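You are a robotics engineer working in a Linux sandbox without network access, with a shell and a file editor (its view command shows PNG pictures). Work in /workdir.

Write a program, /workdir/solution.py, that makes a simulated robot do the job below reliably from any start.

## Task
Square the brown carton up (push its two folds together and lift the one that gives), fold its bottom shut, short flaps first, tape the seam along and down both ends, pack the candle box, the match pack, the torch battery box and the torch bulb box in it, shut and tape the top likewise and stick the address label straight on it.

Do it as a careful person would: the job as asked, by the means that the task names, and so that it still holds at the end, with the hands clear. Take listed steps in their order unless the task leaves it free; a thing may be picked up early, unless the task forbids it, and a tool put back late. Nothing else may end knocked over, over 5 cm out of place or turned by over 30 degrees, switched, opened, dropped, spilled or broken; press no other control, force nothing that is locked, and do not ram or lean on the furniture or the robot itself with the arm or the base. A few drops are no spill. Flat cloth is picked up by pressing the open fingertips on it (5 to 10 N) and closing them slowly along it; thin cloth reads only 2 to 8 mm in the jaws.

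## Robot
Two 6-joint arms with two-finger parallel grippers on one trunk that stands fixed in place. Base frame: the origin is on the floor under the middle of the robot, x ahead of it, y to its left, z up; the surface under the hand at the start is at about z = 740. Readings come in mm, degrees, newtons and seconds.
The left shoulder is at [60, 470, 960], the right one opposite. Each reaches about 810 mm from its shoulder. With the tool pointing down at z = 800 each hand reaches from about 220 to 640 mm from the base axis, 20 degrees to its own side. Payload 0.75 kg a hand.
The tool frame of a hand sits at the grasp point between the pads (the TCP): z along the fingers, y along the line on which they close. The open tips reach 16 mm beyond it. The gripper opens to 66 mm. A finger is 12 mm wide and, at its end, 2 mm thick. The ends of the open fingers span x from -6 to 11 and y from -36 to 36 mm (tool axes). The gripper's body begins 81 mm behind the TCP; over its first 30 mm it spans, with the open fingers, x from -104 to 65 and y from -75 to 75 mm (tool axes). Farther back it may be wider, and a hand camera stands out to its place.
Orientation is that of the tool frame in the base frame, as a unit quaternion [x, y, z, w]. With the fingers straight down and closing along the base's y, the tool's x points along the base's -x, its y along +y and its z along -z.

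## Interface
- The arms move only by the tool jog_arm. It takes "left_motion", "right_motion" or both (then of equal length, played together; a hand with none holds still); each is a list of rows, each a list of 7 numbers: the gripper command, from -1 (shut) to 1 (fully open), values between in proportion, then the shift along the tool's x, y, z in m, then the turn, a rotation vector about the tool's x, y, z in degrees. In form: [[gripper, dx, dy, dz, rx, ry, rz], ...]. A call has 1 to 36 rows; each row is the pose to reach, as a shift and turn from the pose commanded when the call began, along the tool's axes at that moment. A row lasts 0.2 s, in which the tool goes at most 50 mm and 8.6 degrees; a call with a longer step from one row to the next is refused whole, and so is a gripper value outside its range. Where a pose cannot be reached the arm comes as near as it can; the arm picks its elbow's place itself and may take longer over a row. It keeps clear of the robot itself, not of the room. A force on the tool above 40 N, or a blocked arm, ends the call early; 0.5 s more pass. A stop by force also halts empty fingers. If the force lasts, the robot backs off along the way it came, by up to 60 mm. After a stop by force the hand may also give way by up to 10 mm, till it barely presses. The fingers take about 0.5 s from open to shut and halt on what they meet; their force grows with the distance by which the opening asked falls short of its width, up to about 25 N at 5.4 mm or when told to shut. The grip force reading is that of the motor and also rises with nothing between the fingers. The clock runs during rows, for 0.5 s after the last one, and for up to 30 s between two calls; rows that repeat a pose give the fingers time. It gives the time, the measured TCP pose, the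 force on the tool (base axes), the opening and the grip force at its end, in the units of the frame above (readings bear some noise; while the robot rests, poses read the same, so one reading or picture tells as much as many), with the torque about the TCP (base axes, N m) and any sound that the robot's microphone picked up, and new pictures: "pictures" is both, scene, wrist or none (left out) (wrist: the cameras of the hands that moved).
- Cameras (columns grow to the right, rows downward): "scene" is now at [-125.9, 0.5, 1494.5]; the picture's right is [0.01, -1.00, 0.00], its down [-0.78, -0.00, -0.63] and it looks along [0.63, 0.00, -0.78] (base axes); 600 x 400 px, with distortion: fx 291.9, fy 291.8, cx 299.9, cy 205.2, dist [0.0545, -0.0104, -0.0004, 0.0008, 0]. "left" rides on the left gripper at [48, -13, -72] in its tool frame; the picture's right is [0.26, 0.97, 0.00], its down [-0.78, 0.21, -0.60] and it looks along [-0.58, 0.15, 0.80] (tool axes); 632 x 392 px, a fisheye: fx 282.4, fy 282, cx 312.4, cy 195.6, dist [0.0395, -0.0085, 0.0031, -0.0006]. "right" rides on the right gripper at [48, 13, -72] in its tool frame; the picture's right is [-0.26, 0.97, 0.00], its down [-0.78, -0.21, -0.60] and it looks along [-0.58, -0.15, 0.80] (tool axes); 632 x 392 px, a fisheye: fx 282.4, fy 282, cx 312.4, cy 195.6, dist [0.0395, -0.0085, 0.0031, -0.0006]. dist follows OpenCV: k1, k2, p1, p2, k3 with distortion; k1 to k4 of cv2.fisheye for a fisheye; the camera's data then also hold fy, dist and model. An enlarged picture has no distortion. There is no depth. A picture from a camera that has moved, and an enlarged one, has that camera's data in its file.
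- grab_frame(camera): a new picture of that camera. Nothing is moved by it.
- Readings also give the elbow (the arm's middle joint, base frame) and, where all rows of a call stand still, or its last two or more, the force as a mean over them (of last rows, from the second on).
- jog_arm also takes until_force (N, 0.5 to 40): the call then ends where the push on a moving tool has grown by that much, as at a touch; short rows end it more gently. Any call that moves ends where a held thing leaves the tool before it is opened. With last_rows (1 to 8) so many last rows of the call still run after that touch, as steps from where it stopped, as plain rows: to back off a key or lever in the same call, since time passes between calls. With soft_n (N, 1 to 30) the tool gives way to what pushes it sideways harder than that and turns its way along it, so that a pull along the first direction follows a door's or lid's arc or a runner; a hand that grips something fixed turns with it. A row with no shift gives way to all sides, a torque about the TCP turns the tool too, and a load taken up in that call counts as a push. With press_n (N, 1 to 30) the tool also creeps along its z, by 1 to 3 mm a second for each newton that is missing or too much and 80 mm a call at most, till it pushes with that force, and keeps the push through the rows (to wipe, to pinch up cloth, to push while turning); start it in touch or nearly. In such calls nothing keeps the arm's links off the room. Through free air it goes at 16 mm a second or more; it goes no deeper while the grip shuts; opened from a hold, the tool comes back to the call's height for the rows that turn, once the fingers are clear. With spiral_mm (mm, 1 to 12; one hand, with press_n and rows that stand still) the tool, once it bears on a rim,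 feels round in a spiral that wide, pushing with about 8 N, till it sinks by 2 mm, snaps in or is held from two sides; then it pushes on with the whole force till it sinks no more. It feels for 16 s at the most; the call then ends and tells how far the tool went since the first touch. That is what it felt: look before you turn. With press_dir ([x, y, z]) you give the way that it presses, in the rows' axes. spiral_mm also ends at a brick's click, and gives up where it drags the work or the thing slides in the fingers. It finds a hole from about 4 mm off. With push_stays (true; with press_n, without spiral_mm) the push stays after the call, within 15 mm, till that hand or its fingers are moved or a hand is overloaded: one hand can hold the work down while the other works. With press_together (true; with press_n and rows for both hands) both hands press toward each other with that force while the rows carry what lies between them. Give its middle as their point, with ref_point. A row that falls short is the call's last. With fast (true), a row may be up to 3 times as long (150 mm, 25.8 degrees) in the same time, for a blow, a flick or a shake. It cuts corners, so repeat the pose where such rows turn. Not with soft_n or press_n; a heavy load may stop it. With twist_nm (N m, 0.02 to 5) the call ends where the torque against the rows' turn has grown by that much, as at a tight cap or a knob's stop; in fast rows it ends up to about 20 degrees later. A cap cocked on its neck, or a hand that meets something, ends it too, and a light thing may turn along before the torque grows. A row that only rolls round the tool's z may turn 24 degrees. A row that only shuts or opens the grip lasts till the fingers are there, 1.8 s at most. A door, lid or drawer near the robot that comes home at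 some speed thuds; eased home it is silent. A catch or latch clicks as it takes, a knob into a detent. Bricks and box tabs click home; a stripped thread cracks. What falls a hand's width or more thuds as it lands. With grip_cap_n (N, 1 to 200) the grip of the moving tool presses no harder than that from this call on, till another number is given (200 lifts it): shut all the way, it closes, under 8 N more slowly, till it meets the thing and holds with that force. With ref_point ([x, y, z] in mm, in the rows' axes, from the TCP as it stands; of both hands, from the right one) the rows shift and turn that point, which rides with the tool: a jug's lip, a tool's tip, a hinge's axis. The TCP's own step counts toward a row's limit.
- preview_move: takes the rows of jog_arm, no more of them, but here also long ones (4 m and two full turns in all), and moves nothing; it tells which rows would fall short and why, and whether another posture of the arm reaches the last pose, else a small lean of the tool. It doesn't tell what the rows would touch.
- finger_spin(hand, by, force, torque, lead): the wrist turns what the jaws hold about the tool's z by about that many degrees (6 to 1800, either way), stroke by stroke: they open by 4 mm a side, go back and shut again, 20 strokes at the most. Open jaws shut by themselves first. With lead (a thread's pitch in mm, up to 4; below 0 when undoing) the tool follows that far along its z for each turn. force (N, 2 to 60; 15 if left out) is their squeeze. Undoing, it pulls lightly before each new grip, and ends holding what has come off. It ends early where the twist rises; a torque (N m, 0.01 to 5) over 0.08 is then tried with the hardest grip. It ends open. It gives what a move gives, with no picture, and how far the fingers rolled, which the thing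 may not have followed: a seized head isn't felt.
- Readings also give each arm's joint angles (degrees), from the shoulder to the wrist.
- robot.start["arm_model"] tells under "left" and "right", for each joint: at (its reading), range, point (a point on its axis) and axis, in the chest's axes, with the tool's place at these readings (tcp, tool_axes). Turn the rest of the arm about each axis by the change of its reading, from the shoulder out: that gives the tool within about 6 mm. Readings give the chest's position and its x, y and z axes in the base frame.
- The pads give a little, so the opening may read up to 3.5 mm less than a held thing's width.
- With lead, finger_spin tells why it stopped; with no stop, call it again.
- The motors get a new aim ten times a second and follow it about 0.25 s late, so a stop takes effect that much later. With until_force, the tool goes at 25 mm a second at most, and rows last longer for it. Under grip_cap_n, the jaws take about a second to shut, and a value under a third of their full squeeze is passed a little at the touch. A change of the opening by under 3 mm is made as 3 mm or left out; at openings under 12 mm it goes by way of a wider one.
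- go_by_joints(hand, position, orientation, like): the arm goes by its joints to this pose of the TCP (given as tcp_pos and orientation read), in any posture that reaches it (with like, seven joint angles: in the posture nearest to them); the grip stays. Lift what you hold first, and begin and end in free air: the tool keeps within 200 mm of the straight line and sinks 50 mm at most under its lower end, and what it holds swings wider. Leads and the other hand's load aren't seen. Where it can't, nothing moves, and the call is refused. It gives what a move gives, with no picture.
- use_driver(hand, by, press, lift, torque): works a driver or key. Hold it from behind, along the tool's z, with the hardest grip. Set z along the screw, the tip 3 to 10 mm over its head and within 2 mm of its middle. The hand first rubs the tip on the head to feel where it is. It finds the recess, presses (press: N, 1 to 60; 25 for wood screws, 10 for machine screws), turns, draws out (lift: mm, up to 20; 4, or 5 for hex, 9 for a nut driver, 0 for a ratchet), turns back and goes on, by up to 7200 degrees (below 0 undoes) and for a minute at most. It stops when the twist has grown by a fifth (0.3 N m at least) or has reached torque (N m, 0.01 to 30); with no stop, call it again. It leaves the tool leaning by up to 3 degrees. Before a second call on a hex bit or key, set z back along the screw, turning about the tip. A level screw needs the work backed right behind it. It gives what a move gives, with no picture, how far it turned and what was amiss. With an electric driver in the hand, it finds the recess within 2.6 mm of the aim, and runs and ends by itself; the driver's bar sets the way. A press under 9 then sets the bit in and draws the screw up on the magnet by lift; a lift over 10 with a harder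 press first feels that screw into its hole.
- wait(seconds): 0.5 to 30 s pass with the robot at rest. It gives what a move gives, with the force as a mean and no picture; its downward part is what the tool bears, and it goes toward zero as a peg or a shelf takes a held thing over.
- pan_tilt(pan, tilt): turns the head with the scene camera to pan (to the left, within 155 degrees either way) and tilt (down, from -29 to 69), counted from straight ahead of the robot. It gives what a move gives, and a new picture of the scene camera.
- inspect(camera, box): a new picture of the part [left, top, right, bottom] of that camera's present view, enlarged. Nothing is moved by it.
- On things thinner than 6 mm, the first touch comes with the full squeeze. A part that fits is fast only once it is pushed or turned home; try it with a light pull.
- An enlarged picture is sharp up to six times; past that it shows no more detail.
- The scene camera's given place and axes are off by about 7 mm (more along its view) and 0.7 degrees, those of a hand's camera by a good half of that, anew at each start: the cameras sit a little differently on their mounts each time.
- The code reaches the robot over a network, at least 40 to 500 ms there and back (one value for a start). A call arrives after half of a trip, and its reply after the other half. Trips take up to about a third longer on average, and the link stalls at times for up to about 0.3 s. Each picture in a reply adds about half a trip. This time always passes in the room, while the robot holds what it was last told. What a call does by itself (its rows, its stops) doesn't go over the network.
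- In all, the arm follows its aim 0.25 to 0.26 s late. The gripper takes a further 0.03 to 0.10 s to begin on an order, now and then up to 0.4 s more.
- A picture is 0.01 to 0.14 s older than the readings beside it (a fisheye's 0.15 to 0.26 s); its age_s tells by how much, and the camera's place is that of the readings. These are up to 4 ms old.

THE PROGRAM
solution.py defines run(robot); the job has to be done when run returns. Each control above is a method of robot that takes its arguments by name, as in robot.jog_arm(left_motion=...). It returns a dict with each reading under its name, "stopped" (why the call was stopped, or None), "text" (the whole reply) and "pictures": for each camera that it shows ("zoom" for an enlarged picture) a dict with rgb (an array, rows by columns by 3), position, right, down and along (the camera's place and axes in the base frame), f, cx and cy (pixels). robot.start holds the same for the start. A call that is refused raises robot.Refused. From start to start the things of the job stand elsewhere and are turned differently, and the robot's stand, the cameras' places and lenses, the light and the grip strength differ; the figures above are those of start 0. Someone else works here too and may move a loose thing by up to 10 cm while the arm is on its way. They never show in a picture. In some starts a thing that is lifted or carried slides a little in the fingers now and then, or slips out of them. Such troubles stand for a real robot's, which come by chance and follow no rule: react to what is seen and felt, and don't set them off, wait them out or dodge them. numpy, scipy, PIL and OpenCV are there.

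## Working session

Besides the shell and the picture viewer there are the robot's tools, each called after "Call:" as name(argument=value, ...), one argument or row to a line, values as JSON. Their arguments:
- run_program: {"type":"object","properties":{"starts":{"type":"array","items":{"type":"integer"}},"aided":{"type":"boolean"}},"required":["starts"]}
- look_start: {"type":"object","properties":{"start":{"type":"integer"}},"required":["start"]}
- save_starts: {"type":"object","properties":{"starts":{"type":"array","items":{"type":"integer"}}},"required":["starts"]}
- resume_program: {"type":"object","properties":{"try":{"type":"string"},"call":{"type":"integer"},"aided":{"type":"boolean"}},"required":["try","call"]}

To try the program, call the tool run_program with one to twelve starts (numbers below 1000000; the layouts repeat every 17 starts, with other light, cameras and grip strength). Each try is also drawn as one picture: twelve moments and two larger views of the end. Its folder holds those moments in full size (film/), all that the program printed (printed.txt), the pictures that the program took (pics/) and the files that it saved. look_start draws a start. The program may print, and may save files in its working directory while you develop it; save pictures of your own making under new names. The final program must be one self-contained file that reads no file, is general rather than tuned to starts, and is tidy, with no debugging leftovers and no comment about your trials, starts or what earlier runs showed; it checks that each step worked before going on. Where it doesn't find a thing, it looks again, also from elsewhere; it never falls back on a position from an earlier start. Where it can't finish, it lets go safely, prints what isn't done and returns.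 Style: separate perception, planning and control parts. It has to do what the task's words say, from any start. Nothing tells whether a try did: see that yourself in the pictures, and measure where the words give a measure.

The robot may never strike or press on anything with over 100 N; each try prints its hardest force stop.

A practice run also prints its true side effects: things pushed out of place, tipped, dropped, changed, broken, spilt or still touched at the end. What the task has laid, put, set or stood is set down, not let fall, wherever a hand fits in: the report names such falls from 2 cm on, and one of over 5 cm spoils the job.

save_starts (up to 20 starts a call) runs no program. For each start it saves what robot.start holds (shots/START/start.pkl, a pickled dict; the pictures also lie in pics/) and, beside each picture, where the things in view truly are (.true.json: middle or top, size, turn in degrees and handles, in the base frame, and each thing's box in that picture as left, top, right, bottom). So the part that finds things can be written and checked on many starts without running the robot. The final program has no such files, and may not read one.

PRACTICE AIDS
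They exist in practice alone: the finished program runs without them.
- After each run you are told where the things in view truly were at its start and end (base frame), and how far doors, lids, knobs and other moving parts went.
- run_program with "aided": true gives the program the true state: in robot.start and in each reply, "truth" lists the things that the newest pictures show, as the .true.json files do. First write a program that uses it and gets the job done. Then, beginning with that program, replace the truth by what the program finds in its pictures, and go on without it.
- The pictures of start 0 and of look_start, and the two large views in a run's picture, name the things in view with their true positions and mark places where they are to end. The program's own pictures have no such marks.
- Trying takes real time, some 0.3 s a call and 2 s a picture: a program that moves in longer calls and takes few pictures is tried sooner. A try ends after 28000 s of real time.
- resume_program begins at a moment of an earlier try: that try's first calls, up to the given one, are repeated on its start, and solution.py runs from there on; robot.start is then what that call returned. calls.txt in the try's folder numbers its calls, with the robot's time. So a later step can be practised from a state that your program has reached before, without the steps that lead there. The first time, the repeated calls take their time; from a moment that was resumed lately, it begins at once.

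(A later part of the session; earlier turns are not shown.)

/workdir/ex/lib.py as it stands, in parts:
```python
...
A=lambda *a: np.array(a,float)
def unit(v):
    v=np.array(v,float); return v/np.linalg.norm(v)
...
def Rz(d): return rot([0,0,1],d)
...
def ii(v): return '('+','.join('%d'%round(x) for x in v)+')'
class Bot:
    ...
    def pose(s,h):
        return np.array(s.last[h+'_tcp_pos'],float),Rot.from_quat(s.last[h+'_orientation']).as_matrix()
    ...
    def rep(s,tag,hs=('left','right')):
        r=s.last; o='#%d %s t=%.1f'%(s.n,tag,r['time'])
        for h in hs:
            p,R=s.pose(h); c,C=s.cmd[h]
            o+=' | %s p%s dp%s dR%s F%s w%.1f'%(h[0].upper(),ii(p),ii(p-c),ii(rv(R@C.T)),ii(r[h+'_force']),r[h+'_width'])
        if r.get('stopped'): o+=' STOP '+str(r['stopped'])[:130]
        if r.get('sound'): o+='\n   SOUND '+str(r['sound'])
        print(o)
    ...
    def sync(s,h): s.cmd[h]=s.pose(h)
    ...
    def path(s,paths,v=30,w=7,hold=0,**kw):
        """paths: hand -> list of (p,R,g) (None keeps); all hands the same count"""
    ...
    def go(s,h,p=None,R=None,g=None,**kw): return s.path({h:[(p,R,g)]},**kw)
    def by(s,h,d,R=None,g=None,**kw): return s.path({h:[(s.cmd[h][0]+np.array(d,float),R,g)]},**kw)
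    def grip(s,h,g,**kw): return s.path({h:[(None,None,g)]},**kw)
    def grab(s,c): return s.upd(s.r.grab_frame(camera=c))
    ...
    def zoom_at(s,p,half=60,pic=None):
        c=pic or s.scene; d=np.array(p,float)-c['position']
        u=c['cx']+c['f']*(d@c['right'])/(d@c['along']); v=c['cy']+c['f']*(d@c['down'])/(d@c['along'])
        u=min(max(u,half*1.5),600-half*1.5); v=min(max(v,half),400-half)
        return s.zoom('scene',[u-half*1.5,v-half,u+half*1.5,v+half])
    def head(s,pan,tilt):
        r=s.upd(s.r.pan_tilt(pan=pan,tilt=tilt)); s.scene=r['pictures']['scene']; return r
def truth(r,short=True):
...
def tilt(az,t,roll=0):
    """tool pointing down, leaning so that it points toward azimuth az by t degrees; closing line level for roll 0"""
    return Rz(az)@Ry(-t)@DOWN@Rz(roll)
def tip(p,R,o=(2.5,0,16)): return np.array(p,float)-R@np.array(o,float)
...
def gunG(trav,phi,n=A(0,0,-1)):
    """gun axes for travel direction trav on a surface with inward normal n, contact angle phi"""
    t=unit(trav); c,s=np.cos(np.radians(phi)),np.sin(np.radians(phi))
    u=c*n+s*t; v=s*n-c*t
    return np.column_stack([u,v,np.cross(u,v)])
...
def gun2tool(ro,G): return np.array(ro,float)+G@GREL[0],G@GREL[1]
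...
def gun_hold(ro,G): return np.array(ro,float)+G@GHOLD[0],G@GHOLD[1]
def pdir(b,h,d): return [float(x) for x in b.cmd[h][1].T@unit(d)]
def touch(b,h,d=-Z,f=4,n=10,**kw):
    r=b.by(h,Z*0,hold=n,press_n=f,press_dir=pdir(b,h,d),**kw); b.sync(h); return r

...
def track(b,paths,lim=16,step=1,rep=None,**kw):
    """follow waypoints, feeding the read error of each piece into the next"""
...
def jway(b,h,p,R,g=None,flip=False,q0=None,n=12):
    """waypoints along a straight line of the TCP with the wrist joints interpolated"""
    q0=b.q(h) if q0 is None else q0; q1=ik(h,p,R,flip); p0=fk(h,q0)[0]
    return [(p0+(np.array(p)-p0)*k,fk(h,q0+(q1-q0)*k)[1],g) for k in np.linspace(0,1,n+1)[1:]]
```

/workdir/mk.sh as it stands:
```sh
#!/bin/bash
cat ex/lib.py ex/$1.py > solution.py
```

Call:
resume_program(
  try="034_start7",
  call=203,
  aided=true,
)

```text
start 7: the program ran to its end; ended at 439 s after 33 calls; force stops 0; side effects: gp carton back bottom is still touched; gp carton front bottom is still touched; picture: runs/040_start7/film.png
truly, at the start (base frame, mm): brown carton middle [330.0, -265.0, 742.0], turned -90.0 degrees; candle box middle [289.0, 45.0, 758.0], turned -2.0 degrees; brown carton inside top [285.0, -265.0, 823.0], turned -90.0 degrees; match pack middle [525.0, -58.0, 755.0], turned 92.0 degrees; torch battery box middle [397.0, 58.0, 755.0], turned -83.0 degrees; torch bulb box middle [463.0, 220.0, 757.0], turned -5.0 degrees; address label middle [541.0, 89.0, 815.0], turned -95.0 degrees; brown carton left wall middle [330.0, -230.0, 748.0], turned to 2.0 degrees (shut 90.0, open 0.0); brown carton left top flap middle [417.0, -231.0, 748.0], turned to 0.0 degrees (shut 90.0, open 0.0); brown carton left bottom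 flap middle [243.0, -230.0, 748.0], turned to 0.0 degrees (shut 90.0, open 0.0); brown carton front top flap middle [421.0, -266.0, 742.0], turned to 0.0 degrees (shut 90.0, open 0.0); brown carton front bottom flap middle [238.0, -265.0, 742.0], turned to 0.0 degrees (shut 90.0, open 0.0); label feeder middle [566.0, 87.0, 777.0], turned -95.0 degrees; brown carton back wall middle [328.0, -425.0, 751.0], turned to 178.0 degrees (shut 90.0, open 0.0); brown carton back top flap middle [420.0, -426.0, 751.0], turned to 0.0 degrees (shut 90.0, open 0.0); brown carton back bottom flap middle [237.0, -425.0, 751.0], turned to 0.0 degrees (shut 90.0, open 0.0)
truly, at the end (base frame, mm): brown carton middle [305.0, -312.0, 871.0], turned -39.0 degrees; candle box middle [287.0, 50.0, 758.0], turned -1.0 degrees; brown carton inside top [356.0, -249.0, 916.0], turned -39.0 degrees; match pack middle [525.0, -58.0, 755.0], turned 92.0 degrees; torch bulb box middle [463.0, 220.0, 757.0], turned -5.0 degrees; address label middle [541.0, 89.0, 815.0], turned -95.0 degrees; brown carton left bottom flap middle [296.0, -197.0, 918.0], turned to 90.0 degrees (shut 90.0, open 0.0); brown carton left wall middle [263.0, -173.0, 871.0], turned to 92.3 degrees (shut 90.0, open 0.0); brown carton front bottom flap middle [330.0, -280.0, 922.0], turned to 90.3 degrees (shut 90.0, open 0.0); brown carton back bottom flap middle [377.0, -212.0, 922.0], turned to 90.2 degrees (shut 90.0, open 0.0); brown carton back wall middle [403.0, -181.0, 871.0], turned to 87.7 degrees (shut 90.0, open 0.0); brown carton right bottom flap middle [412.0, -296.0, 918.0], turned to 90.0 degrees (shut 90.0, open 0.0); brown carton left top flap middle [264.0, -173.0, 784.0], turned to 0.8 degrees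 (shut 90.0, open 0.0); brown carton back top flap middle [404.0, -180.0, 780.0], turned to -1.5 degrees (shut 90.0, open 0.0); brown carton front top flap middle [306.0, -311.0, 780.0], turned to 2.0 degrees (shut 90.0, open 0.0); brown carton right wall middle [445.0, -320.0, 871.0], turned to 92.3 degrees (shut 90.0, open 0.0)
truly, parts that move: brown carton left wall turns from 90 (shut) to 0 (open) degrees: 2 at the start, 2 to 92.3 on the way, 92.3 at the end; brown carton left top flap turns from 90 (shut) to 0 (open) degrees: 0 at the start, 0 to 0.8 on the way, 0.8 at the end; brown carton left bottom flap turns from 90 (shut) to 0 (open) degrees: 0 at the start, 0 to 90 on the way, 90 at the end; brown carton front top flap turns from 90 (shut) to 0 (open) degrees: 0 at the start, 0 to 2 on the way, 2 at the end; brown carton front bottom flap turns from 90 (shut) to 0 (open) degrees: 0 at the start, -12.3 to 90.3 on the way, 90.3 at the end; brown carton back wall turns from 90 (shut) to 0 (open) degrees: 178 at the start, 87.7 to 178 on the way, 87.7 at the end; brown carton back top flap turns from 90 (shut) to 0 (open) degrees: 0 at the start, -1.5 to 0.3 on the way, -1.5 at the end; brown carton back bottom flap turns from 90 (shut) to 0 (open) degrees: 0 at the start, -8.4 to 90.3 on the way, 90.2 at the end
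   TRUTH carton [282, -279, 871] y-41 t90; bbf=-8; btf=0; bw=92; fbf=-12; lbf=83; ltf=0; lw=87; rbf=84; rw=87
1.0
   err ['(4,0,8)', '(1,0,2)'] ['(1,-2,5)', '(1,-2,5)']    TRUTH carton [282, -279, 871] y-41 t90; bbf=-8; btf=0; bw=92; fbf=-12; ftf=0; lbf=83; lw=87; rbf=84; rw=87
   err ['(2,4,-6)', '(-3,-3,-6)'] ['(-6,12,0)', '(-3,-6,-4)']    TRUTH carton [281, -282, 871] y-41 t90; bbf=-6; btf=0; bw=92; fbf=-12; ftf=0; lbf=82; lw=87; rbf=84; rw=87
   err ['(14,6,-1)', '(0,-1,-2)'] ['(-4,16,-3)', '(-5,-8,-4)']    TRUTH carton [285, -275, 874] y-44 t90; bbf=9; btf=0; bw=91; fbf=0; ftf=0; lbf=82; lw=88; rbf=85; rw=88
   err ['(13,6,0)', '(0,0,2)'] ['(-3,19,-2)', '(-6,-8,-1)']    TRUTH carton [291, -286, 871] y-41 t90; bbf=16; btf=0; bw=90; fbf=19; ftf=0; lbf=83; lw=89; rbf=85; rw=89
   err ['(15,-1,5)', '(1,0,4)'] ['(-4,20,0)', '(-5,-8,2)']    TRUTH carton [291, -291, 871] y-43 t90; bbf=30; bw=90; fbf=35; ftf=1; lbf=85; ltf=0; lw=89; rbf=85; rw=89
   err ['(14,-3,10)', '(-3,9,7)'] ['(3,3,7)', '(-4,1,8)']    TRUTH carton [294, -294, 871] y-42 t90; bbf=42; bw=89; fbf=49; ftf=1; lbf=86; ltf=0; lw=90; rbf=87; rw=90
   err ['(6,-6,4)', '(0,3,2)'] ['(4,-1,9)', '(-3,2,8)']    TRUTH carton [300, -304, 871] y-41 t90; bbf=61; bw=87; fbf=66; ftf=1; lbf=89; ltf=0; lw=92; rbf=89; rw=92
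   err ['(-5,-6,1)', '(1,2,-2)'] ['(2,-3,8)', '(-1,3,9)']    TRUTH carton [305, -311, 871] y-39 t90; bbf=78; bw=87; fbf=83; ftf=1; lbf=89; ltf=0; lw=92; rbf=89; rw=92
   err ['(-8,-4,2)', '(2,0,3)'] ['(1,-3,9)', '(-2,3,8)']    TRUTH carton [305, -311, 871] y-39 t90; bbf=88; bw=87; fbf=90; ftf=1; lbf=89; ltf=0; lw=92; rbf=89; rw=92
#23 press t=427.3 | L p(315,-169,941) dp(4,-7,16) dR(-2,-1,0) F(-3,10,7) w0.0 | R p(314,-249,938) dp(2,12,14) dR(2,-1,1) F(-3,2,10) w0.0
   TRUTH carton [306, -311, 871] y-39 t90; bbf=90; bw=87; fbf=90; ftf=0; lbf=90; ltf=0; lw=92; rbf=90; rw=92
#25 open t=430.4 | L p(294,-182,943) dp(1,-1,3) dR(0,-1,-1) F(-1,3,10) w49.3
   TRUTH carton [306, -311, 871] y-39 t90; bbf=90; bw=87; fbf=90; ftf=0; lbf=90; ltf=0; lw=92; rbf=90; rw=92
#29 hold t=435.6 | L p(293,-185,941) dp(0,0,0) dR(0,0,0) F(-1,3,10) w49.5
   TRUTH carton [306, -311, 871] y-39 t90; bbf=90; bw=87; fbf=90; ftf=0; lbf=90; ltf=0; lw=92; rbf=90; rw=92
   TRUTH carton [305, -312, 871] y-39 t90; bbf=90; btf=-1; bw=87; fbf=90; ftf=2; lbf=90; ltf=0; lw=92; rbf=90
```

```bash
cd /workdir; tail -1 runs/040_start7/calls.txt; python3 mont.py last 3 0.7 $(ls runs/040*/pics | grep png | tail -6 | sed -n '1p;5p;6p' | cut -c1-3 | sed 's/^0*//')
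cat > ex/e13.py <<'E'
def run(robot):
    global GHOLD
    b=Bot(robot); m=A(356,-249,922); h='right'
    g={'centre':(442,-627,769),'yaw':-6}
    G=Rz(g['yaw']); ro=A(*g['centre'])+G@A(141.5,-50.5,0); p,R=gun2tool(ro,G)
    b.by(h,A(0,-60,20)); b.path({h:jway(b,h,p+Z*200,R,0.5)},w=8)
    track(b,{h:[(p+Z*60,R,0.5),(p+Z*25,R,0.5),(p,R,0.5)]},v=15,hold=1); b.rep('at',[h])
    b.grip(h,-1); b.rep('grip',[h]); b.by(h,Z*150,v=10,hold=3); b.rep('lift',[h]); truth(b.grab('scene'))
    GHOLD=(A(-180,32,-3),tilt(0,48,180))
    t=Rz(141)[:,0]; ro=m-t*190+Z*40
    b.by(h,Z*120)
    b.path({h:jway(b,h,*gun_hold(ro,gunG(t,0)))},v=20,w=5,hold=2); b.rep('hang',[h])
    b.head(-30,42); look=lambda p=m: truth(b.zoom_at(p,62)); look()
    track(b,{h:[gun_hold(m-t*140+Z*45,gunG(t,0)),gun_hold(m-t*100+Z*28,gunG(t,0))]},v=10,rep=look)
    r=touch(b,h,f=4,n=8); b.rep('press'); print(r['text'].split('\n')[0][:300],r['text'].split('\n')[-1][:300]); look(m-t*80)
    b.by(h,t*50,v=4,hold=2,press_n=4,press_dir=pdir(b,h,-Z)); b.rep('pull'); b.sync(h); look(m-t*80)
    b.by(h,Z*40+t*10,v=5); b.rep('up'); truth(b.zoom_at(m-t*80,34))
E
./mk.sh e13
```

```text
236 438.7 s inspect
runs/040_start7 (1326, 277) 3
```

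View /workdir/m.png

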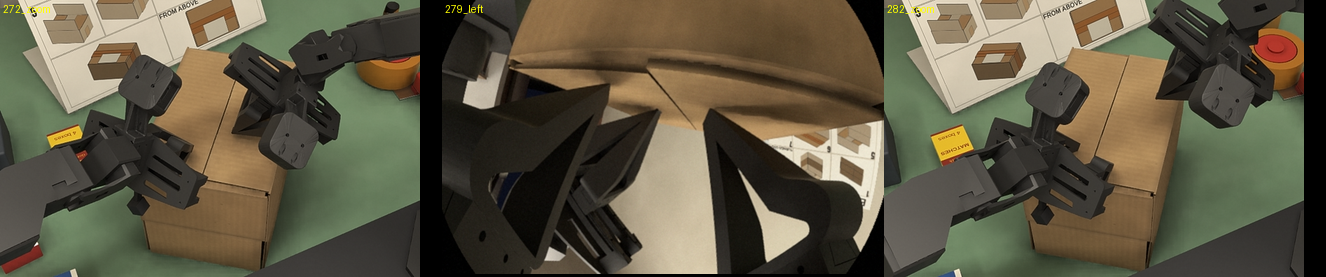

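Call:
resume_program(
  try="040_start7",
  call=236,
  aided=true,
)

```text
start 7: the program ran to its end; ended at 498 s after 24 calls; force stops 0; side effects: gp carton back bottom is still touched; gp carton front bottom is still touched; gp gun is still touched; picture: runs/041_start7/film.png
truly, at the start (base frame, mm): brown carton middle [330.0, -265.0, 742.0], turned -90.0 degrees; candle box middle [289.0, 45.0, 758.0], turned -2.0 degrees; brown carton inside top [285.0, -265.0, 823.0], turned -90.0 degrees; match pack middle [525.0, -58.0, 755.0], turned 92.0 degrees; torch battery box middle [397.0, 58.0, 755.0], turned -83.0 degrees; torch bulb box middle [463.0, 220.0, 757.0], turned -5.0 degrees; address label middle [541.0, 89.0, 815.0], turned -95.0 degrees; brown carton left wall middle [330.0, -230.0, 748.0], turned to 2.0 degrees (shut 90.0, open 0.0); brown carton left top flap middle [417.0, -231.0, 748.0], turned to 0.0 degrees (shut 90.0, open 0.0); brown carton left bottom flap middle [243.0, -230.0, 748.0], turned to 0.0 degrees (shut 90.0, open 0.0); brown carton front top flap middle [421.0, -266.0, 742.0], turned to 0.0 degrees (shut 90.0, open 0.0); brown carton front bottom flap middle [238.0, -265.0, 742.0], turned to 0.0 degrees (shut 90.0, open 0.0); label feeder middle [566.0, 87.0, 777.0], turned -95.0 degrees; brown carton back wall middle [328.0, -425.0, 751.0], turned to 178.0 degrees (shut 90.0, open 0.0); brown carton back top flap middle [420.0, -426.0, 751.0], turned to 0.0 degrees (shut 90.0, open 0.0); brown carton back bottom flap middle [237.0, -425.0, 751.0], turned to 0.0 degrees (shut 90.0, open 0.0)
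truly, at the end (base frame, mm): brown carton middle [306.0, -311.0, 871.0], turned -39.0 degrees; candle box middle [287.0, 50.0, 758.0], turned -1.0 degrees; brown carton inside top [357.0, -247.0, 916.0], turned -39.0 degrees; match pack middle [525.0, -58.0, 755.0], turned 92.0 degrees; torch battery box middle [397.0, 58.0, 755.0], turned -83.0 degrees; torch bulb box middle [463.0, 220.0, 757.0], turned -5.0 degrees; address label middle [541.0, 89.0, 815.0], turned -95.0 degrees; brown carton left bottom flap middle [297.0, -196.0, 918.0], turned to 90.0 degrees (shut 90.0, open 0.0); red tape gun middle [419.0, -307.0, 1103.0], turned 110.0 degrees; brown carton left wall middle [264.0, -171.0, 871.0], turned to 92.2 degrees (shut 90.0, open 0.0); brown carton back bottom flap middle [378.0, -211.0, 922.0], turned to 90.1 degrees (shut 90.0, open 0.0); brown carton front bottom flap middle [331.0, -279.0, 922.0], turned to 90.3 degrees (shut 90.0, open 0.0); brown carton back wall middle [404.0, -180.0, 871.0], turned to 87.8 degrees (shut 90.0, open 0.0); brown carton left top flap middle [265.0, -172.0, 784.0], turned to 0.7 degrees (shut 90.0, open 0.0); brown carton right bottom flap middle [413.0, -294.0, 918.0], turned to 90.0 degrees (shut 90.0, open 0.0); brown carton back top flap middle [404.0, -179.0, 780.0], turned to -0.3 degrees (shut 90.0, open 0.0)
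truly, parts that move: brown carton left wall turns from 90 (shut) to 0 (open) degrees: 2 at the start, 2 to 92.3 on the way, 92.2 at the end; brown carton left top flap turns from 90 (shut) to 0 (open) degrees: 0 at the start, 0 to 0.8 on the way, 0.7 at the end; brown carton left bottom flap turns from 90 (shut) to 0 (open) degrees: 0 at the start, 0 to 90 on the way, 90 at the end; brown carton front top flap turns from 90 (shut) to 0 (open) degrees: 0 at the start, 0 to 2 on the way, 2 at the end; brown carton front bottom flap turns from 90 (shut) to 0 (open) degrees: 0 at the start, -12.3 to 90.3 on the way, 90.3 at the end; brown carton back wall turns from 90 (shut) to 0 (open) degrees: 178 at the start, 87.7 to 178 on the way, 87.8 at the end; brown carton back top flap turns from 90 (shut) to 0 (open) degrees: 0 at the start, -1.5 to 0.3 on the way, -0.3 at the end; brown carton back bottom flap turns from 90 (shut) to 0 (open) degrees: 0 at the start, -8.4 to 90.3 on the way, 90.1 at the end
#6 at t=458.5 | R p(402,-642,766) dp(6,4,5) dR(1,-1,0) F(0,0,2) w49.1
#7 grip t=459.8 | R p(401,-642,766) dp(5,3,5) dR(1,-1,0) F(-1,1,4) w22.4
#8 lift t=464.3 | R p(390,-637,899) dp(-6,9,-12) dR(2,1,0) F(1,0,-12) w21.8
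   TRUTH carton [305, -312, 871] y-39 t90; bbf=90; btf=-1; bw=87; fbf=90; lbf=90; ltf=0; lw=92; rbf=90; gun [427, -619, 888] y-3 t26
#12 hang t=478.6 | R p(529,-391,1141) dp(-2,-4,-1) dR(1,1,-1) F(-12,0,-10) w21.8
   TRUTH carton [305, -312, 871] y-39 t90; bbf=90; btf=-1; bw=87; fbf=90; lbf=90; ltf=0; lw=92; rbf=90; gun [538, -404, 1102] y80 t92
   err ['(8,0,-6)'] ['(14,-1,1)']    TRUTH carton [305, -312, 871] y-39 t90; bbf=90; btf=-1; bw=87; fbf=90; lbf=90; ltf=0; lw=92; rbf=90; gun [509, -368, 1101] y93 t91
   err ['(-2,1,2)'] ['(12,0,2)']    TRUTH carton [305, -312, 871] y-39 t90; bbf=90; btf=-1; bw=87; fbf=90; lbf=90; ltf=0; lw=92; rbf=90; gun [467, -342, 1093] y83 t91
#19 press t=488.8 | L p(293,-185,941) dp(0,0,0) dR(0,0,0) F(-1,3,10) w49.5 | R p(457,-328,1116) dp(0,0,0) dR(0,0,0) F(10,-1,5) w21.8
time: 488.8 stops so far: 2, the hardest at 42 N
   TRUTH carton [306, -311, 871] y-39 t90; bbf=90; btf=0; bw=87; fbf=90; lbf=90; ltf=0; lw=92; rbf=90; gun [466, -342, 1077] y72 t92
#21 pull t=493.3 | L p(293,-185,941) dp(0,0,0) dR(0,0,0) F(-1,3,10) w49.5 | R p(418,-298,1116) dp(0,-1,0) dR(0,0,0) F(9,1,6) w21.8
   TRUTH carton [306, -311, 871] y-39 t90; bbf=90; btf=0; bw=87; fbf=90; lbf=90; ltf=0; lw=92; rbf=90; gun [428, -311, 1077] y58 t92
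#23 up t=496.7 | L p(293,-185,941) dp(0,0,0) dR(0,0,0) F(-1,3,10) w49.5 | R p(410,-292,1142) dp(-1,-1,-14) dR(-1,2,0) F(2,1,-9) w21.8
   TRUTH carton [306, -311, 871] y-39 t90; bbf=90; btf=0; bw=87; fbf=90; lbf=90; ltf=0; lw=92; rbf=90; gun [419, -307, 1103] y110 t91
```

```bash
cd /workdir && python3 mont.py last 2 1 $(ls runs/041*/pics | grep png | tail -2 | cut -c1-3 | sed 's/^0*//'); tail -8 runs/041_start7/calls.txt
```

```text
runs/041_start7 (1200, 396) 2
253 485.5 s jog_arm
254 485.9 s inspect
255 488.8 s jog_arm
256 489.2 s inspect
257 493.3 s jog_arm
258 493.7 s inspect
259 496.7 s jog_arm
260 497.1 s inspect
```

View /workdir/m.png

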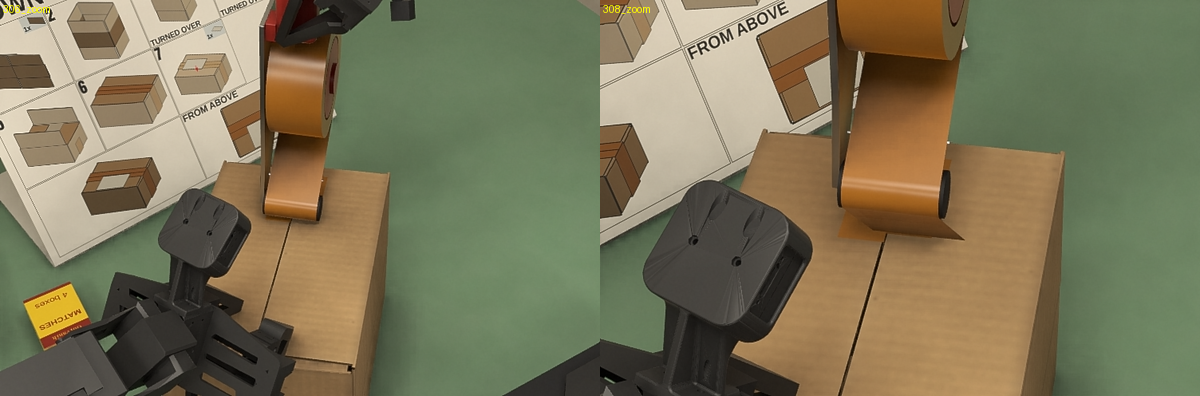

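```bash
cd /workdir; cat > ex/e16.py <<'E'
def run(robot):
    global GHOLD
    GHOLD=(A(-180,32,-3),tilt(0,48,180))
    b=Bot(robot); m=A(357,-247,924); h='right'; t=Rz(141)[:,0]; b.g[h]=-1; b.g['left']=0.5
    b.head(-27,45); look=lambda p=m,k=62: truth(b.zoom_at(p,k))
    say=lambda r: print('  TEXT',[l for l in r['text'].split('\n') if ':' not in l[:24] or 'sound' in l])
    b.cmd[h]=gun_hold(m-t*42+Z*40,gunG(t,0))
    b.by(h,-Z*20,v=5); touch(b,h,f=4,n=8); b.rep('press',[h])
    b.path({'left':[(b.cmd['left'][0]+Z*60+t*30,None,None),(b.cmd['left'][0]+Z*100+t*60+A(0,150,0),None,None)]},v=15); look()
    r=b.by(h,t*70,v=4,hold=2,press_n=4,press_dir=pdir(b,h,-Z)); b.rep('pull',[h]); b.sync(h); look(); say(r)
    p,R=b.cmd[h]; G=R@GHOLD[1].T; ro=p-G@GHOLD[0]
    for al in (20,35,45,52):
        r=b.go(h,*gun_hold(ro,gunG(t,al)),v=8,w=3,hold=2,press_n=4,press_dir=pdir(b,h,-Z)); b.rep('tilt%d'%al,[h]); say(r); look(m+t*10,40)
        p,R=b.pose(h); G=R@GHOLD[1].T; ro=p-G@GHOLD[0]; b.sync(h)
    r=b.by(h,Z*50+t*20,v=5); b.rep('up',[h]); say(r); look(m,50)
E
./mk.sh e16
```

```text
(no output)
```

Call:
resume_program(
  try="041_start7",
  call=260,
  aided=true,
)

```text
start 7: the program ran to its end; ended at 530 s after 17 calls; force stops 0; side effects: gp gun is still touched; picture: runs/042_start7/film.png
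truly, at the start (base frame, mm): brown carton middle [330.0, -265.0, 742.0], turned -90.0 degrees; candle box middle [289.0, 45.0, 758.0], turned -2.0 degrees; brown carton inside top [285.0, -265.0, 823.0], turned -90.0 degrees; match pack middle [525.0, -58.0, 755.0], turned 92.0 degrees; torch battery box middle [397.0, 58.0, 755.0], turned -83.0 degrees; torch bulb box middle [463.0, 220.0, 757.0], turned -5.0 degrees; address label middle [541.0, 89.0, 815.0], turned -95.0 degrees; brown carton left wall middle [330.0, -230.0, 748.0], turned to 2.0 degrees (shut 90.0, open 0.0); brown carton left top flap middle [417.0, -231.0, 748.0], turned to 0.0 degrees (shut 90.0, open 0.0); brown carton left bottom flap middle [243.0, -230.0, 748.0], turned to 0.0 degrees (shut 90.0, open 0.0); brown carton front top flap middle [421.0, -266.0, 742.0], turned to 0.0 degrees (shut 90.0, open 0.0); brown carton front bottom flap middle [238.0, -265.0, 742.0], turned to 0.0 degrees (shut 90.0, open 0.0); label feeder middle [566.0, 87.0, 777.0], turned -95.0 degrees; brown carton back wall middle [328.0, -425.0, 751.0], turned to 178.0 degrees (shut 90.0, open 0.0); brown carton back top flap middle [420.0, -426.0, 751.0], turned to 0.0 degrees (shut 90.0, open 0.0); brown carton back bottom flap middle [237.0, -425.0, 751.0], turned to 0.0 degrees (shut 90.0, open 0.0)
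truly, at the end (base frame, mm): brown carton middle [306.0, -311.0, 871.0], turned -39.0 degrees; candle box middle [287.0, 50.0, 758.0], turned -1.0 degrees; brown carton inside top [357.0, -247.0, 916.0], turned -39.0 degrees; match pack middle [525.0, -58.0, 755.0], turned 92.0 degrees; torch battery box middle [397.0, 58.0, 755.0], turned -83.0 degrees; torch bulb box middle [463.0, 220.0, 757.0], turned -5.0 degrees; red tape gun middle [417.0, -302.0, 1029.0], turned 141.0 degrees; brown carton right bottom flap middle [413.0, -295.0, 918.0], turned to 90.0 degrees (shut 90.0, open 0.0); brown carton front bottom flap middle [331.0, -279.0, 922.0], turned to 90.3 degrees (shut 90.0, open 0.0); brown carton back bottom flap middle [378.0, -211.0, 922.0], turned to 90.3 degrees (shut 90.0, open 0.0); brown carton right wall middle [446.0, -319.0, 871.0], turned to 92.2 degrees (shut 90.0, open 0.0); brown carton left bottom flap middle [297.0, -196.0, 918.0], turned to 90.0 degrees (shut 90.0, open 0.0); brown carton left wall middle [264.0, -172.0, 871.0], turned to 92.2 degrees (shut 90.0, open 0.0); brown carton back wall middle [404.0, -180.0, 871.0], turned to 87.8 degrees (shut 90.0, open 0.0); brown carton left top flap middle [264.0, -172.0, 784.0], turned to 0.7 degrees (shut 90.0, open 0.0); brown carton front top flap middle [306.0, -310.0, 780.0], turned to 1.0 degrees (shut 90.0, open 0.0)
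truly, parts that move: brown carton left wall turns from 90 (shut) to 0 (open) degrees: 2 at the start, 2 to 92.3 on the way, 92.2 at the end; brown carton left top flap turns from 90 (shut) to 0 (open) degrees: 0 at the start, 0 to 0.8 on the way, 0.7 at the end; brown carton left bottom flap turns from 90 (shut) to 0 (open) degrees: 0 at the start, 0 to 90 on the way, 90 at the end; brown carton front top flap turns from 90 (shut) to 0 (open) degrees: 0 at the start, -0.4 to 2 on the way, 1 at the end; brown carton front bottom flap turns from 90 (shut) to 0 (open) degrees: 0 at the start, 0 to 90.3 on the way, 90.3 at the end; brown carton back wall turns from 90 (shut) to 0 (open) degrees: 178 at the start, 87.7 to 178 on the way, 87.8 at the end; brown carton back top flap turns from 90 (shut) to 0 (open) degrees: 0 at the start, 0 to 0 on the way, 0 at the end; brown carton back bottom flap turns from 90 (shut) to 0 (open) degrees: 0 at the start, 0 to 90.3 on the way, 90.3 at the end
#3 press t=503.5 | R p(410,-290,1116) dp(0,0,0) dR(0,0,0) F(8,2,6) w21.8
   TRUTH carton [306, -311, 871] y-39 t90; bbf=90; bw=87; fbf=90; lbf=90; ltf=0; lw=92; rbf=90; rw=92; gun [420, -305, 1077] y70 t92
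#6 pull t=513.5 | R p(355,-247,1116) dp(-1,0,0) dR(0,0,0) F(8,3,5) w21.8
   TRUTH carton [306, -311, 871] y-39 t90; bbf=90; bw=87; fbf=90; lbf=90; ltf=0; lw=92; rbf=90; rw=92; gun [366, -262, 1077] y52 t92
  TEXT ["right joints allow a turn about the tool's z of: [200.0, -140.0]"]
#8 tilt20 t=517.0 | R p(395,-278,1080) dp(-6,4,-14) dR(1,1,-1) F(2,-1,8) w22.8
  TEXT ["right joints allow a turn about the tool's z of: [220.0, -120.0]"]
   TRUTH carton [306, -310, 871] y-39 t90; bbf=90; bw=87; fbf=90; ftf=0; lbf=90; ltf=0; lw=92; rbf=90; rw=92; gun [390, -281, 1039] y140 t90
#10 tilt35 t=520.1 | R p(422,-292,1051) dp(-1,5,-2) dR(0,0,0) F(-8,0,8) w22.8
  TEXT ["right joints allow a turn about the tool's z of: [230.0, -120.0]"]
   TRUTH carton [307, -309, 871] y-39 t90; bbf=90; bw=87; fbf=90; ftf=0; lbf=90; ltf=0; lw=92; rbf=90; rw=92; gun [409, -290, 1011] y143 t90
#12 tilt45 t=523.0 | R p(440,-305,1047) dp(2,1,20) dR(0,-1,1) F(-8,1,5) w22.8
  TEXT ["right joints allow a turn about the tool's z of: [220.0, -120.0]"]
   TRUTH carton [307, -309, 871] y-39 t90; bbf=90; bw=87; fbf=90; ftf=0; lbf=90; ltf=0; lw=92; rbf=90; rw=92; gun [421, -299, 1008] y144 t90
#14 tilt52 t=525.7 | R p(450,-316,1041) dp(2,-1,14) dR(0,0,0) F(-8,3,4) w22.8
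  TEXT ["right joints allow a turn about the tool's z of: [220.0, -120.0]"]
   TRUTH carton [306, -311, 871] y-39 t90; bbf=90; bw=87; fbf=90; ftf=0; lbf=90; ltf=0; lw=92; rbf=90; rw=92; gun [428, -306, 1005] y142 t90
#16 up t=529.4 | R p(438,-310,1067) dp(3,-6,-24) dR(-2,1,0) F(2,0,-11) w21.8
  TEXT ["right joints allow a turn about the tool's z of: [210.0, -130.0]"]
   TRUTH carton [306, -311, 871] y-39 t90; bbf=90; bw=87; fbf=90; ftf=1; lbf=90; ltf=0; lw=92; rbf=90; rw=92; gun [417, -302, 1029] y141 t89
```

```bash
cd /workdir; python3 mont.py last 3 0.7 $(ls runs/042*/pics | grep png | tail -6 | cut -c1-3 | sed 's/^0*//')
```

```text
runs/042_start7 (1260, 554) 6
```

View /workdir/m.png

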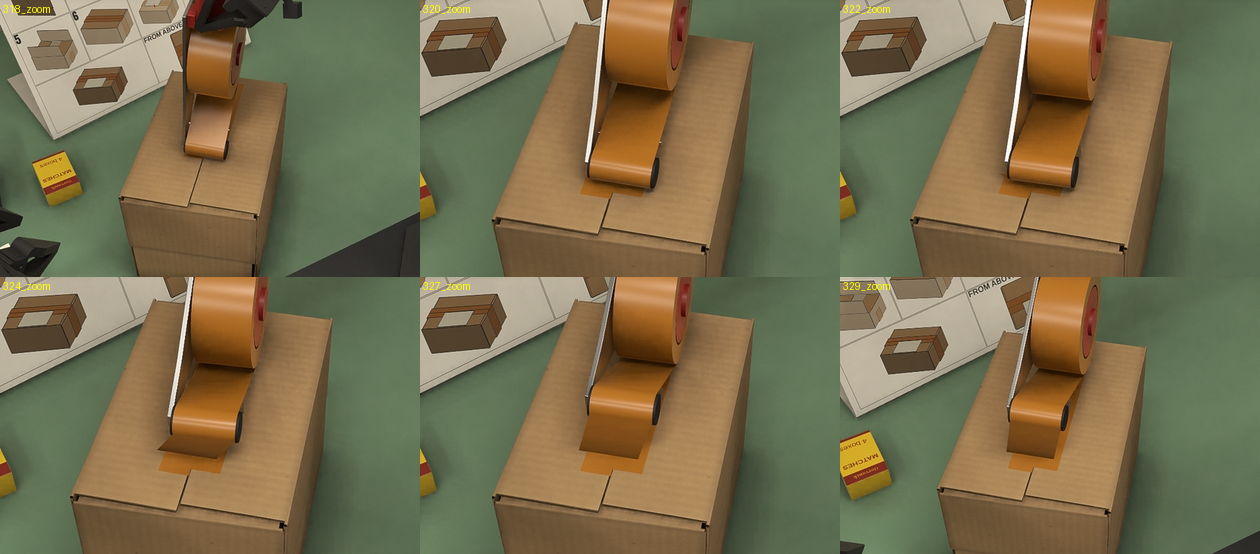

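```bash
cd /workdir; cat > ex/e17.py <<'E'
def run(robot):
    global GHOLD
    GHOLD=(A(-180,32,-3),tilt(0,48,180))
    b=Bot(robot); m=A(357,-247,924); h='right'; t=Rz(141)[:,0]; e2=Rz(51)[:,0]; b.g[h]=-1; b.g['left']=0.5
    b.head(-27,45); look=lambda p=m,k=62: truth(b.zoom_at(p,k))
    def roller():
        p,R=b.pose(h); return p-R@GHOLD[1].T@GHOLD[0]
    def rep(tag):
        d=roller()-m; print(tag,'s=%.0f z=%.0f y=%.0f'%(d@t,d[2],d@e2),ii(b.last[h+'_force']),'w',b.last[h+'_width'],b.last['stopped'] or '',b.last.get('sound') or '',end='')
    P=lambda s,z,al: gun_hold(m+t*s+Z*z,gunG(t,al))
    def slide(W,d,f,v=3):
        d=unit(d); off=d*((roller()-(m+t*W[0][0]+Z*W[0][1]))@d)
        b.cmd[h]=(b.pose(h)[0],b.pose(h)[1])
        r=b.path({h:[(P(*w)[0]+off,P(*w)[1]) for w in W[1:]]},v=v,w=2,hold=2,press_n=f,press_dir=pdir(b,h,d)); return r
    b.cmd[h]=P(-190,38,0)
    track(b,{h:[P(-165,-20,30),P(-155,-55,30),P(-145,-55,30)]},v=15,w=4); rep('near'); look(m-t*100)
    touch(b,h,t,f=3,n=10); rep('wall'); look(m-t*100)
    slide([(-131,-55,30),(-131,-20,30)],t,3); rep('up'); look(m-t*100)
    slide([(-131,-20,30),(-131,0,30),(-127.5,8.5,28),(-119,12,25),(-95,12,20)],t-Z,3,v=2); rep('corner'); look(m-t*100)
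    slide([(-95,12,20),(-35,12,0)],-Z,4,v=4); rep('top'); look()
    RL=tilt(-85,70,0); pl=tip(m+e2*62+t*20+Z*8,RL); b.sync('left')
    b.by('left',Z*35+t*10); b.path({'left':jway(b,'left',pl+Z*35,RL,-1)},w=6); track(b,{'left':[(pl+Z*10,RL,-1)]}); touch(b,'left',f=10,n=10,push_stays=True); b.rep('hold',['left']); look()
    slide([(-35,12,0),(30,12,-25)],-Z,4,v=4); rep('top'); look()
    slide([(30,12,-25),(95,12,-52)],-Z,4,v=4); rep('top'); look(m+t*80)
    slide([(95,12,-52),(119,12,-52),(127.5,8.5,-52),(131,0,-52),(131,-25,-52)],-t-Z,3,v=2); rep('corner'); look(m+t*80)
    slide([(131,-25,-52),(131,-62,-52)],-t,3); rep('down'); look(m+t*80)
    slide([(131,-62,-52),(132,-64,-38)],-t,3); rep('tilt'); look(m+t*80)
    slide([(132,-64,-38),(137,-68,-22)],-t,3); rep('tilt'); look(m+t*80)
    b.sync(h); b.by(h,t*25-Z*15,v=5); rep('away'); look(m+t*80)
    b.by(h,t*20+Z*120,v=10); rep('away'); look(m+t*80)
E
./mk.sh e17
```

```text
(no output)
```

Call:
resume_program(
  try="041_start7",
  call=250,
  aided=true,
)

```text
start 7: the program ran to its end; ended at 598 s after 40 calls; force stops 0; side effects: gp carton back bottom is still touched; gp gun is still touched; picture: runs/043_start7/film.png
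truly, at the start (base frame, mm): brown carton middle [330.0, -265.0, 742.0], turned -90.0 degrees; candle box middle [289.0, 45.0, 758.0], turned -2.0 degrees; brown carton inside top [285.0, -265.0, 823.0], turned -90.0 degrees; match pack middle [525.0, -58.0, 755.0], turned 92.0 degrees; torch battery box middle [397.0, 58.0, 755.0], turned -83.0 degrees; torch bulb box middle [463.0, 220.0, 757.0], turned -5.0 degrees; address label middle [541.0, 89.0, 815.0], turned -95.0 degrees; brown carton left wall middle [330.0, -230.0, 748.0], turned to 2.0 degrees (shut 90.0, open 0.0); brown carton left top flap middle [417.0, -231.0, 748.0], turned to 0.0 degrees (shut 90.0, open 0.0); brown carton left bottom flap middle [243.0, -230.0, 748.0], turned to 0.0 degrees (shut 90.0, open 0.0); brown carton front top flap middle [421.0, -266.0, 742.0], turned to 0.0 degrees (shut 90.0, open 0.0); brown carton front bottom flap middle [238.0, -265.0, 742.0], turned to 0.0 degrees (shut 90.0, open 0.0); label feeder middle [566.0, 87.0, 777.0], turned -95.0 degrees; brown carton back wall middle [328.0, -425.0, 751.0], turned to 178.0 degrees (shut 90.0, open 0.0); brown carton back top flap middle [420.0, -426.0, 751.0], turned to 0.0 degrees (shut 90.0, open 0.0); brown carton back bottom flap middle [237.0, -425.0, 751.0], turned to 0.0 degrees (shut 90.0, open 0.0)
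truly, at the end (base frame, mm): brown carton middle [264.0, 3.0, 871.0], turned -111.0 degrees; candle box middle [290.0, 165.0, 758.0], turned 8.0 degrees; brown carton inside top [341.0, -27.0, 916.0], turned -111.0 degrees; match pack middle [525.0, -58.0, 755.0], turned 92.0 degrees; torch battery box middle [464.0, 80.0, 755.0], turned -47.0 degrees; torch bulb box middle [463.0, 220.0, 757.0], turned -5.0 degrees; address label middle [541.0, 89.0, 815.0], turned -95.0 degrees; red tape gun middle [505.0, -365.0, 1090.0], turned -48.0 degrees; brown carton right bottom flap middle [313.0, -101.0, 918.0], turned to 90.0 degrees (shut 90.0, open 0.0); brown carton back bottom flap middle [376.0, -48.0, 922.0], turned to 90.3 degrees (shut 90.0, open 0.0); brown carton back wall middle [414.0, -63.0, 871.0], turned to 92.4 degrees (shut 90.0, open 0.0); brown carton right wall middle [297.0, -139.0, 871.0], turned to 87.6 degrees (shut 90.0, open 0.0); brown carton front bottom flap middle [295.0, -9.0, 946.0], turned to 53.3 degrees (shut 90.0, open 0.0); brown carton back top flap middle [415.0, -63.0, 780.0], turned to -0.4 degrees (shut 90.0, open 0.0); brown carton right top flap middle [297.0, -138.0, 784.0], turned to 1.3 degrees (shut 90.0, open 0.0); brown carton left bottom flap middle [366.0, 42.0, 918.0], turned to 90.0 degrees (shut 90.0, open 0.0)
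truly, parts that move: brown carton left wall turns from 90 (shut) to 0 (open) degrees: 2 at the start, 2 to 92.3 on the way, 87.6 at the end; brown carton left top flap turns from 90 (shut) to 0 (open) degrees: 0 at the start, 0 to 0.8 on the way, 0.7 at the end; brown carton left bottom flap turns from 90 (shut) to 0 (open) degrees: 0 at the start, 0 to 90 on the way, 90 at the end; brown carton front top flap turns from 90 (shut) to 0 (open) degrees: 0 at the start, -1.4 to 2 on the way, 0.4 at the end; brown carton front bottom flap turns from 90 (shut) to 0 (open) degrees: 0 at the start, 0 to 90.3 on the way, 53.3 at the end; brown carton back wall turns from 90 (shut) to 0 (open) degrees: 178 at the start, 87.7 to 178 on the way, 92.4 at the end; brown carton back top flap turns from 90 (shut) to 0 (open) degrees: 0 at the start, -1.4 to 0 on the way, -0.4 at the end; brown carton back bottom flap turns from 90 (shut) to 0 (open) degrees: 0 at the start, 0 to 90.3 on the way, 90.3 at the end
 21.8     TRUTH carton [305, -312, 871] y-39 t90; bbf=90; bw=87; fbf=90; ftf=1; lbf=90; ltf=0; lw=92; rbf=90; rw=92; gun [555, -413, 961] y139 t91
wall s=-130 z=-58 y=-5 (18,-4,-4) w 21.8     TRUTH carton [305, -312, 871] y-39 t90; bbf=90; bw=87; fbf=90; ftf=1; lbf=90; ltf=0; lw=92; rbf=90; rw=92; gun [540, -404, 963] y138 t92
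up s=-111 z=-20 y=-2 (19,-6,-3) w 22.5     TRUTH carton [298, -307, 877] y-40 t90; bbf=90; bw=87; fbf=90; ftf=1; lbf=90; ltf=0; lw=92; rbf=90; rw=92; gun [528, -391, 1002] y136 t93
corner s=-65 z=-15 y=0 (16,-4,-3) w 23.0     TRUTH carton [266, -282, 871] y-40 t90; bbf=90; bw=88; fbf=90; ftf=1; lbf=90; ltf=0; lw=92; rbf=90; rw=92; gun [483, -349, 1024] y134 t92
top s=-56 z=-83 y=1 (12,-2,-1) w 23.1     TRUTH carton [265, -277, 871] y-38 t90; bbf=90; bw=87; fbf=90; ftf=0; lbf=90; ltf=0; lw=92; rbf=90; rw=92; gun [437, -309, 986] y-24 t92
#18 hold t=524.2 | L p(373,-176,958) dp(0,0,0) dR(0,0,0) F(-4,0,12) w0.0
   TRUTH carton [274, -186, 871] y-51 t90; bbf=90; bw=92; fbf=80; ftf=0; lbf=89; lw=87; rbf=89; rw=87; gun [426, -296, 982] y12 t92
top s=-8 z=-148 y=-5 (2,-13,6) w 22.0     TRUTH carton [253, -101, 871] y-75 t90; bbf=90; bw=92; fbf=64; ftf=0; lbf=89; lw=87; rbf=89; rw=87; gun [351, -246, 930] y-35 t94
top s=96 z=-183 y=-3 (1,-12,7) w 22.1     TRUTH carton [265, 3, 871] y-111 t90; bbf=90; bw=92; fbf=53; ftf=0; lbf=90; lw=87; rbf=90; rtf=1; rw=87; gun [211, -134, 872] y-33 t90
corner s=-30 z=-194 y=2 (0,-5,4) w 23.0     TRUTH carton [264, 3, 871] y-111 t90; bbf=90; bw=92; fbf=53; ftf=0; lbf=90; lw=87; rbf=90; rtf=1; rw=87; gun [316, -207, 866] y-38 t90
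down s=-136 z=-92 y=-16 (0,4,-10) w 21.8     TRUTH carton [264, 3, 871] y-111 t90; bbf=90; bw=92; fbf=53; ftf=0; lbf=90; lw=87; rbf=90; rtf=1; rw=87; gun [400, -298, 970] y-42 t90
tilt s=-192 z=-65 y=1 (-8,-3,-4) w 21.8     TRUTH carton [264, 3, 871] y-111 t90; bbf=90; bw=92; fbf=53; ftf=0; lbf=90; lw=87; rbf=90; rtf=1; rw=87; gun [470, -341, 1002] y-42 t88
tilt s=-238 z=-74 y=5 (-10,0,-6) w 21.8     TRUTH carton [264, 3, 871] y-111 t90; bbf=90; bw=92; fbf=53; ftf=0; lbf=90; lw=87; rbf=90; rtf=1; rw=87; gun [537, -388, 998] y-43 t88
away s=-218 z=-94 y=6 (13,1,-4) w 21.8     TRUTH carton [264, 3, 871] y-111 t90; bbf=90; bw=92; fbf=53; ftf=0; lbf=90; lw=87; rbf=90; rtf=1; rw=87; gun [522, -374, 978] y-45 t87
away s=-195 z=17 y=2 (3,0,-10) w 21.8     TRUTH carton [264, 3, 871] y-111 t90; bbf=90; bw=92; fbf=53; ftf=0; lbf=90; lw=87; rbf=90; rtf=1; rw=87; gun [505, -365, 1090] y-48 t86
```

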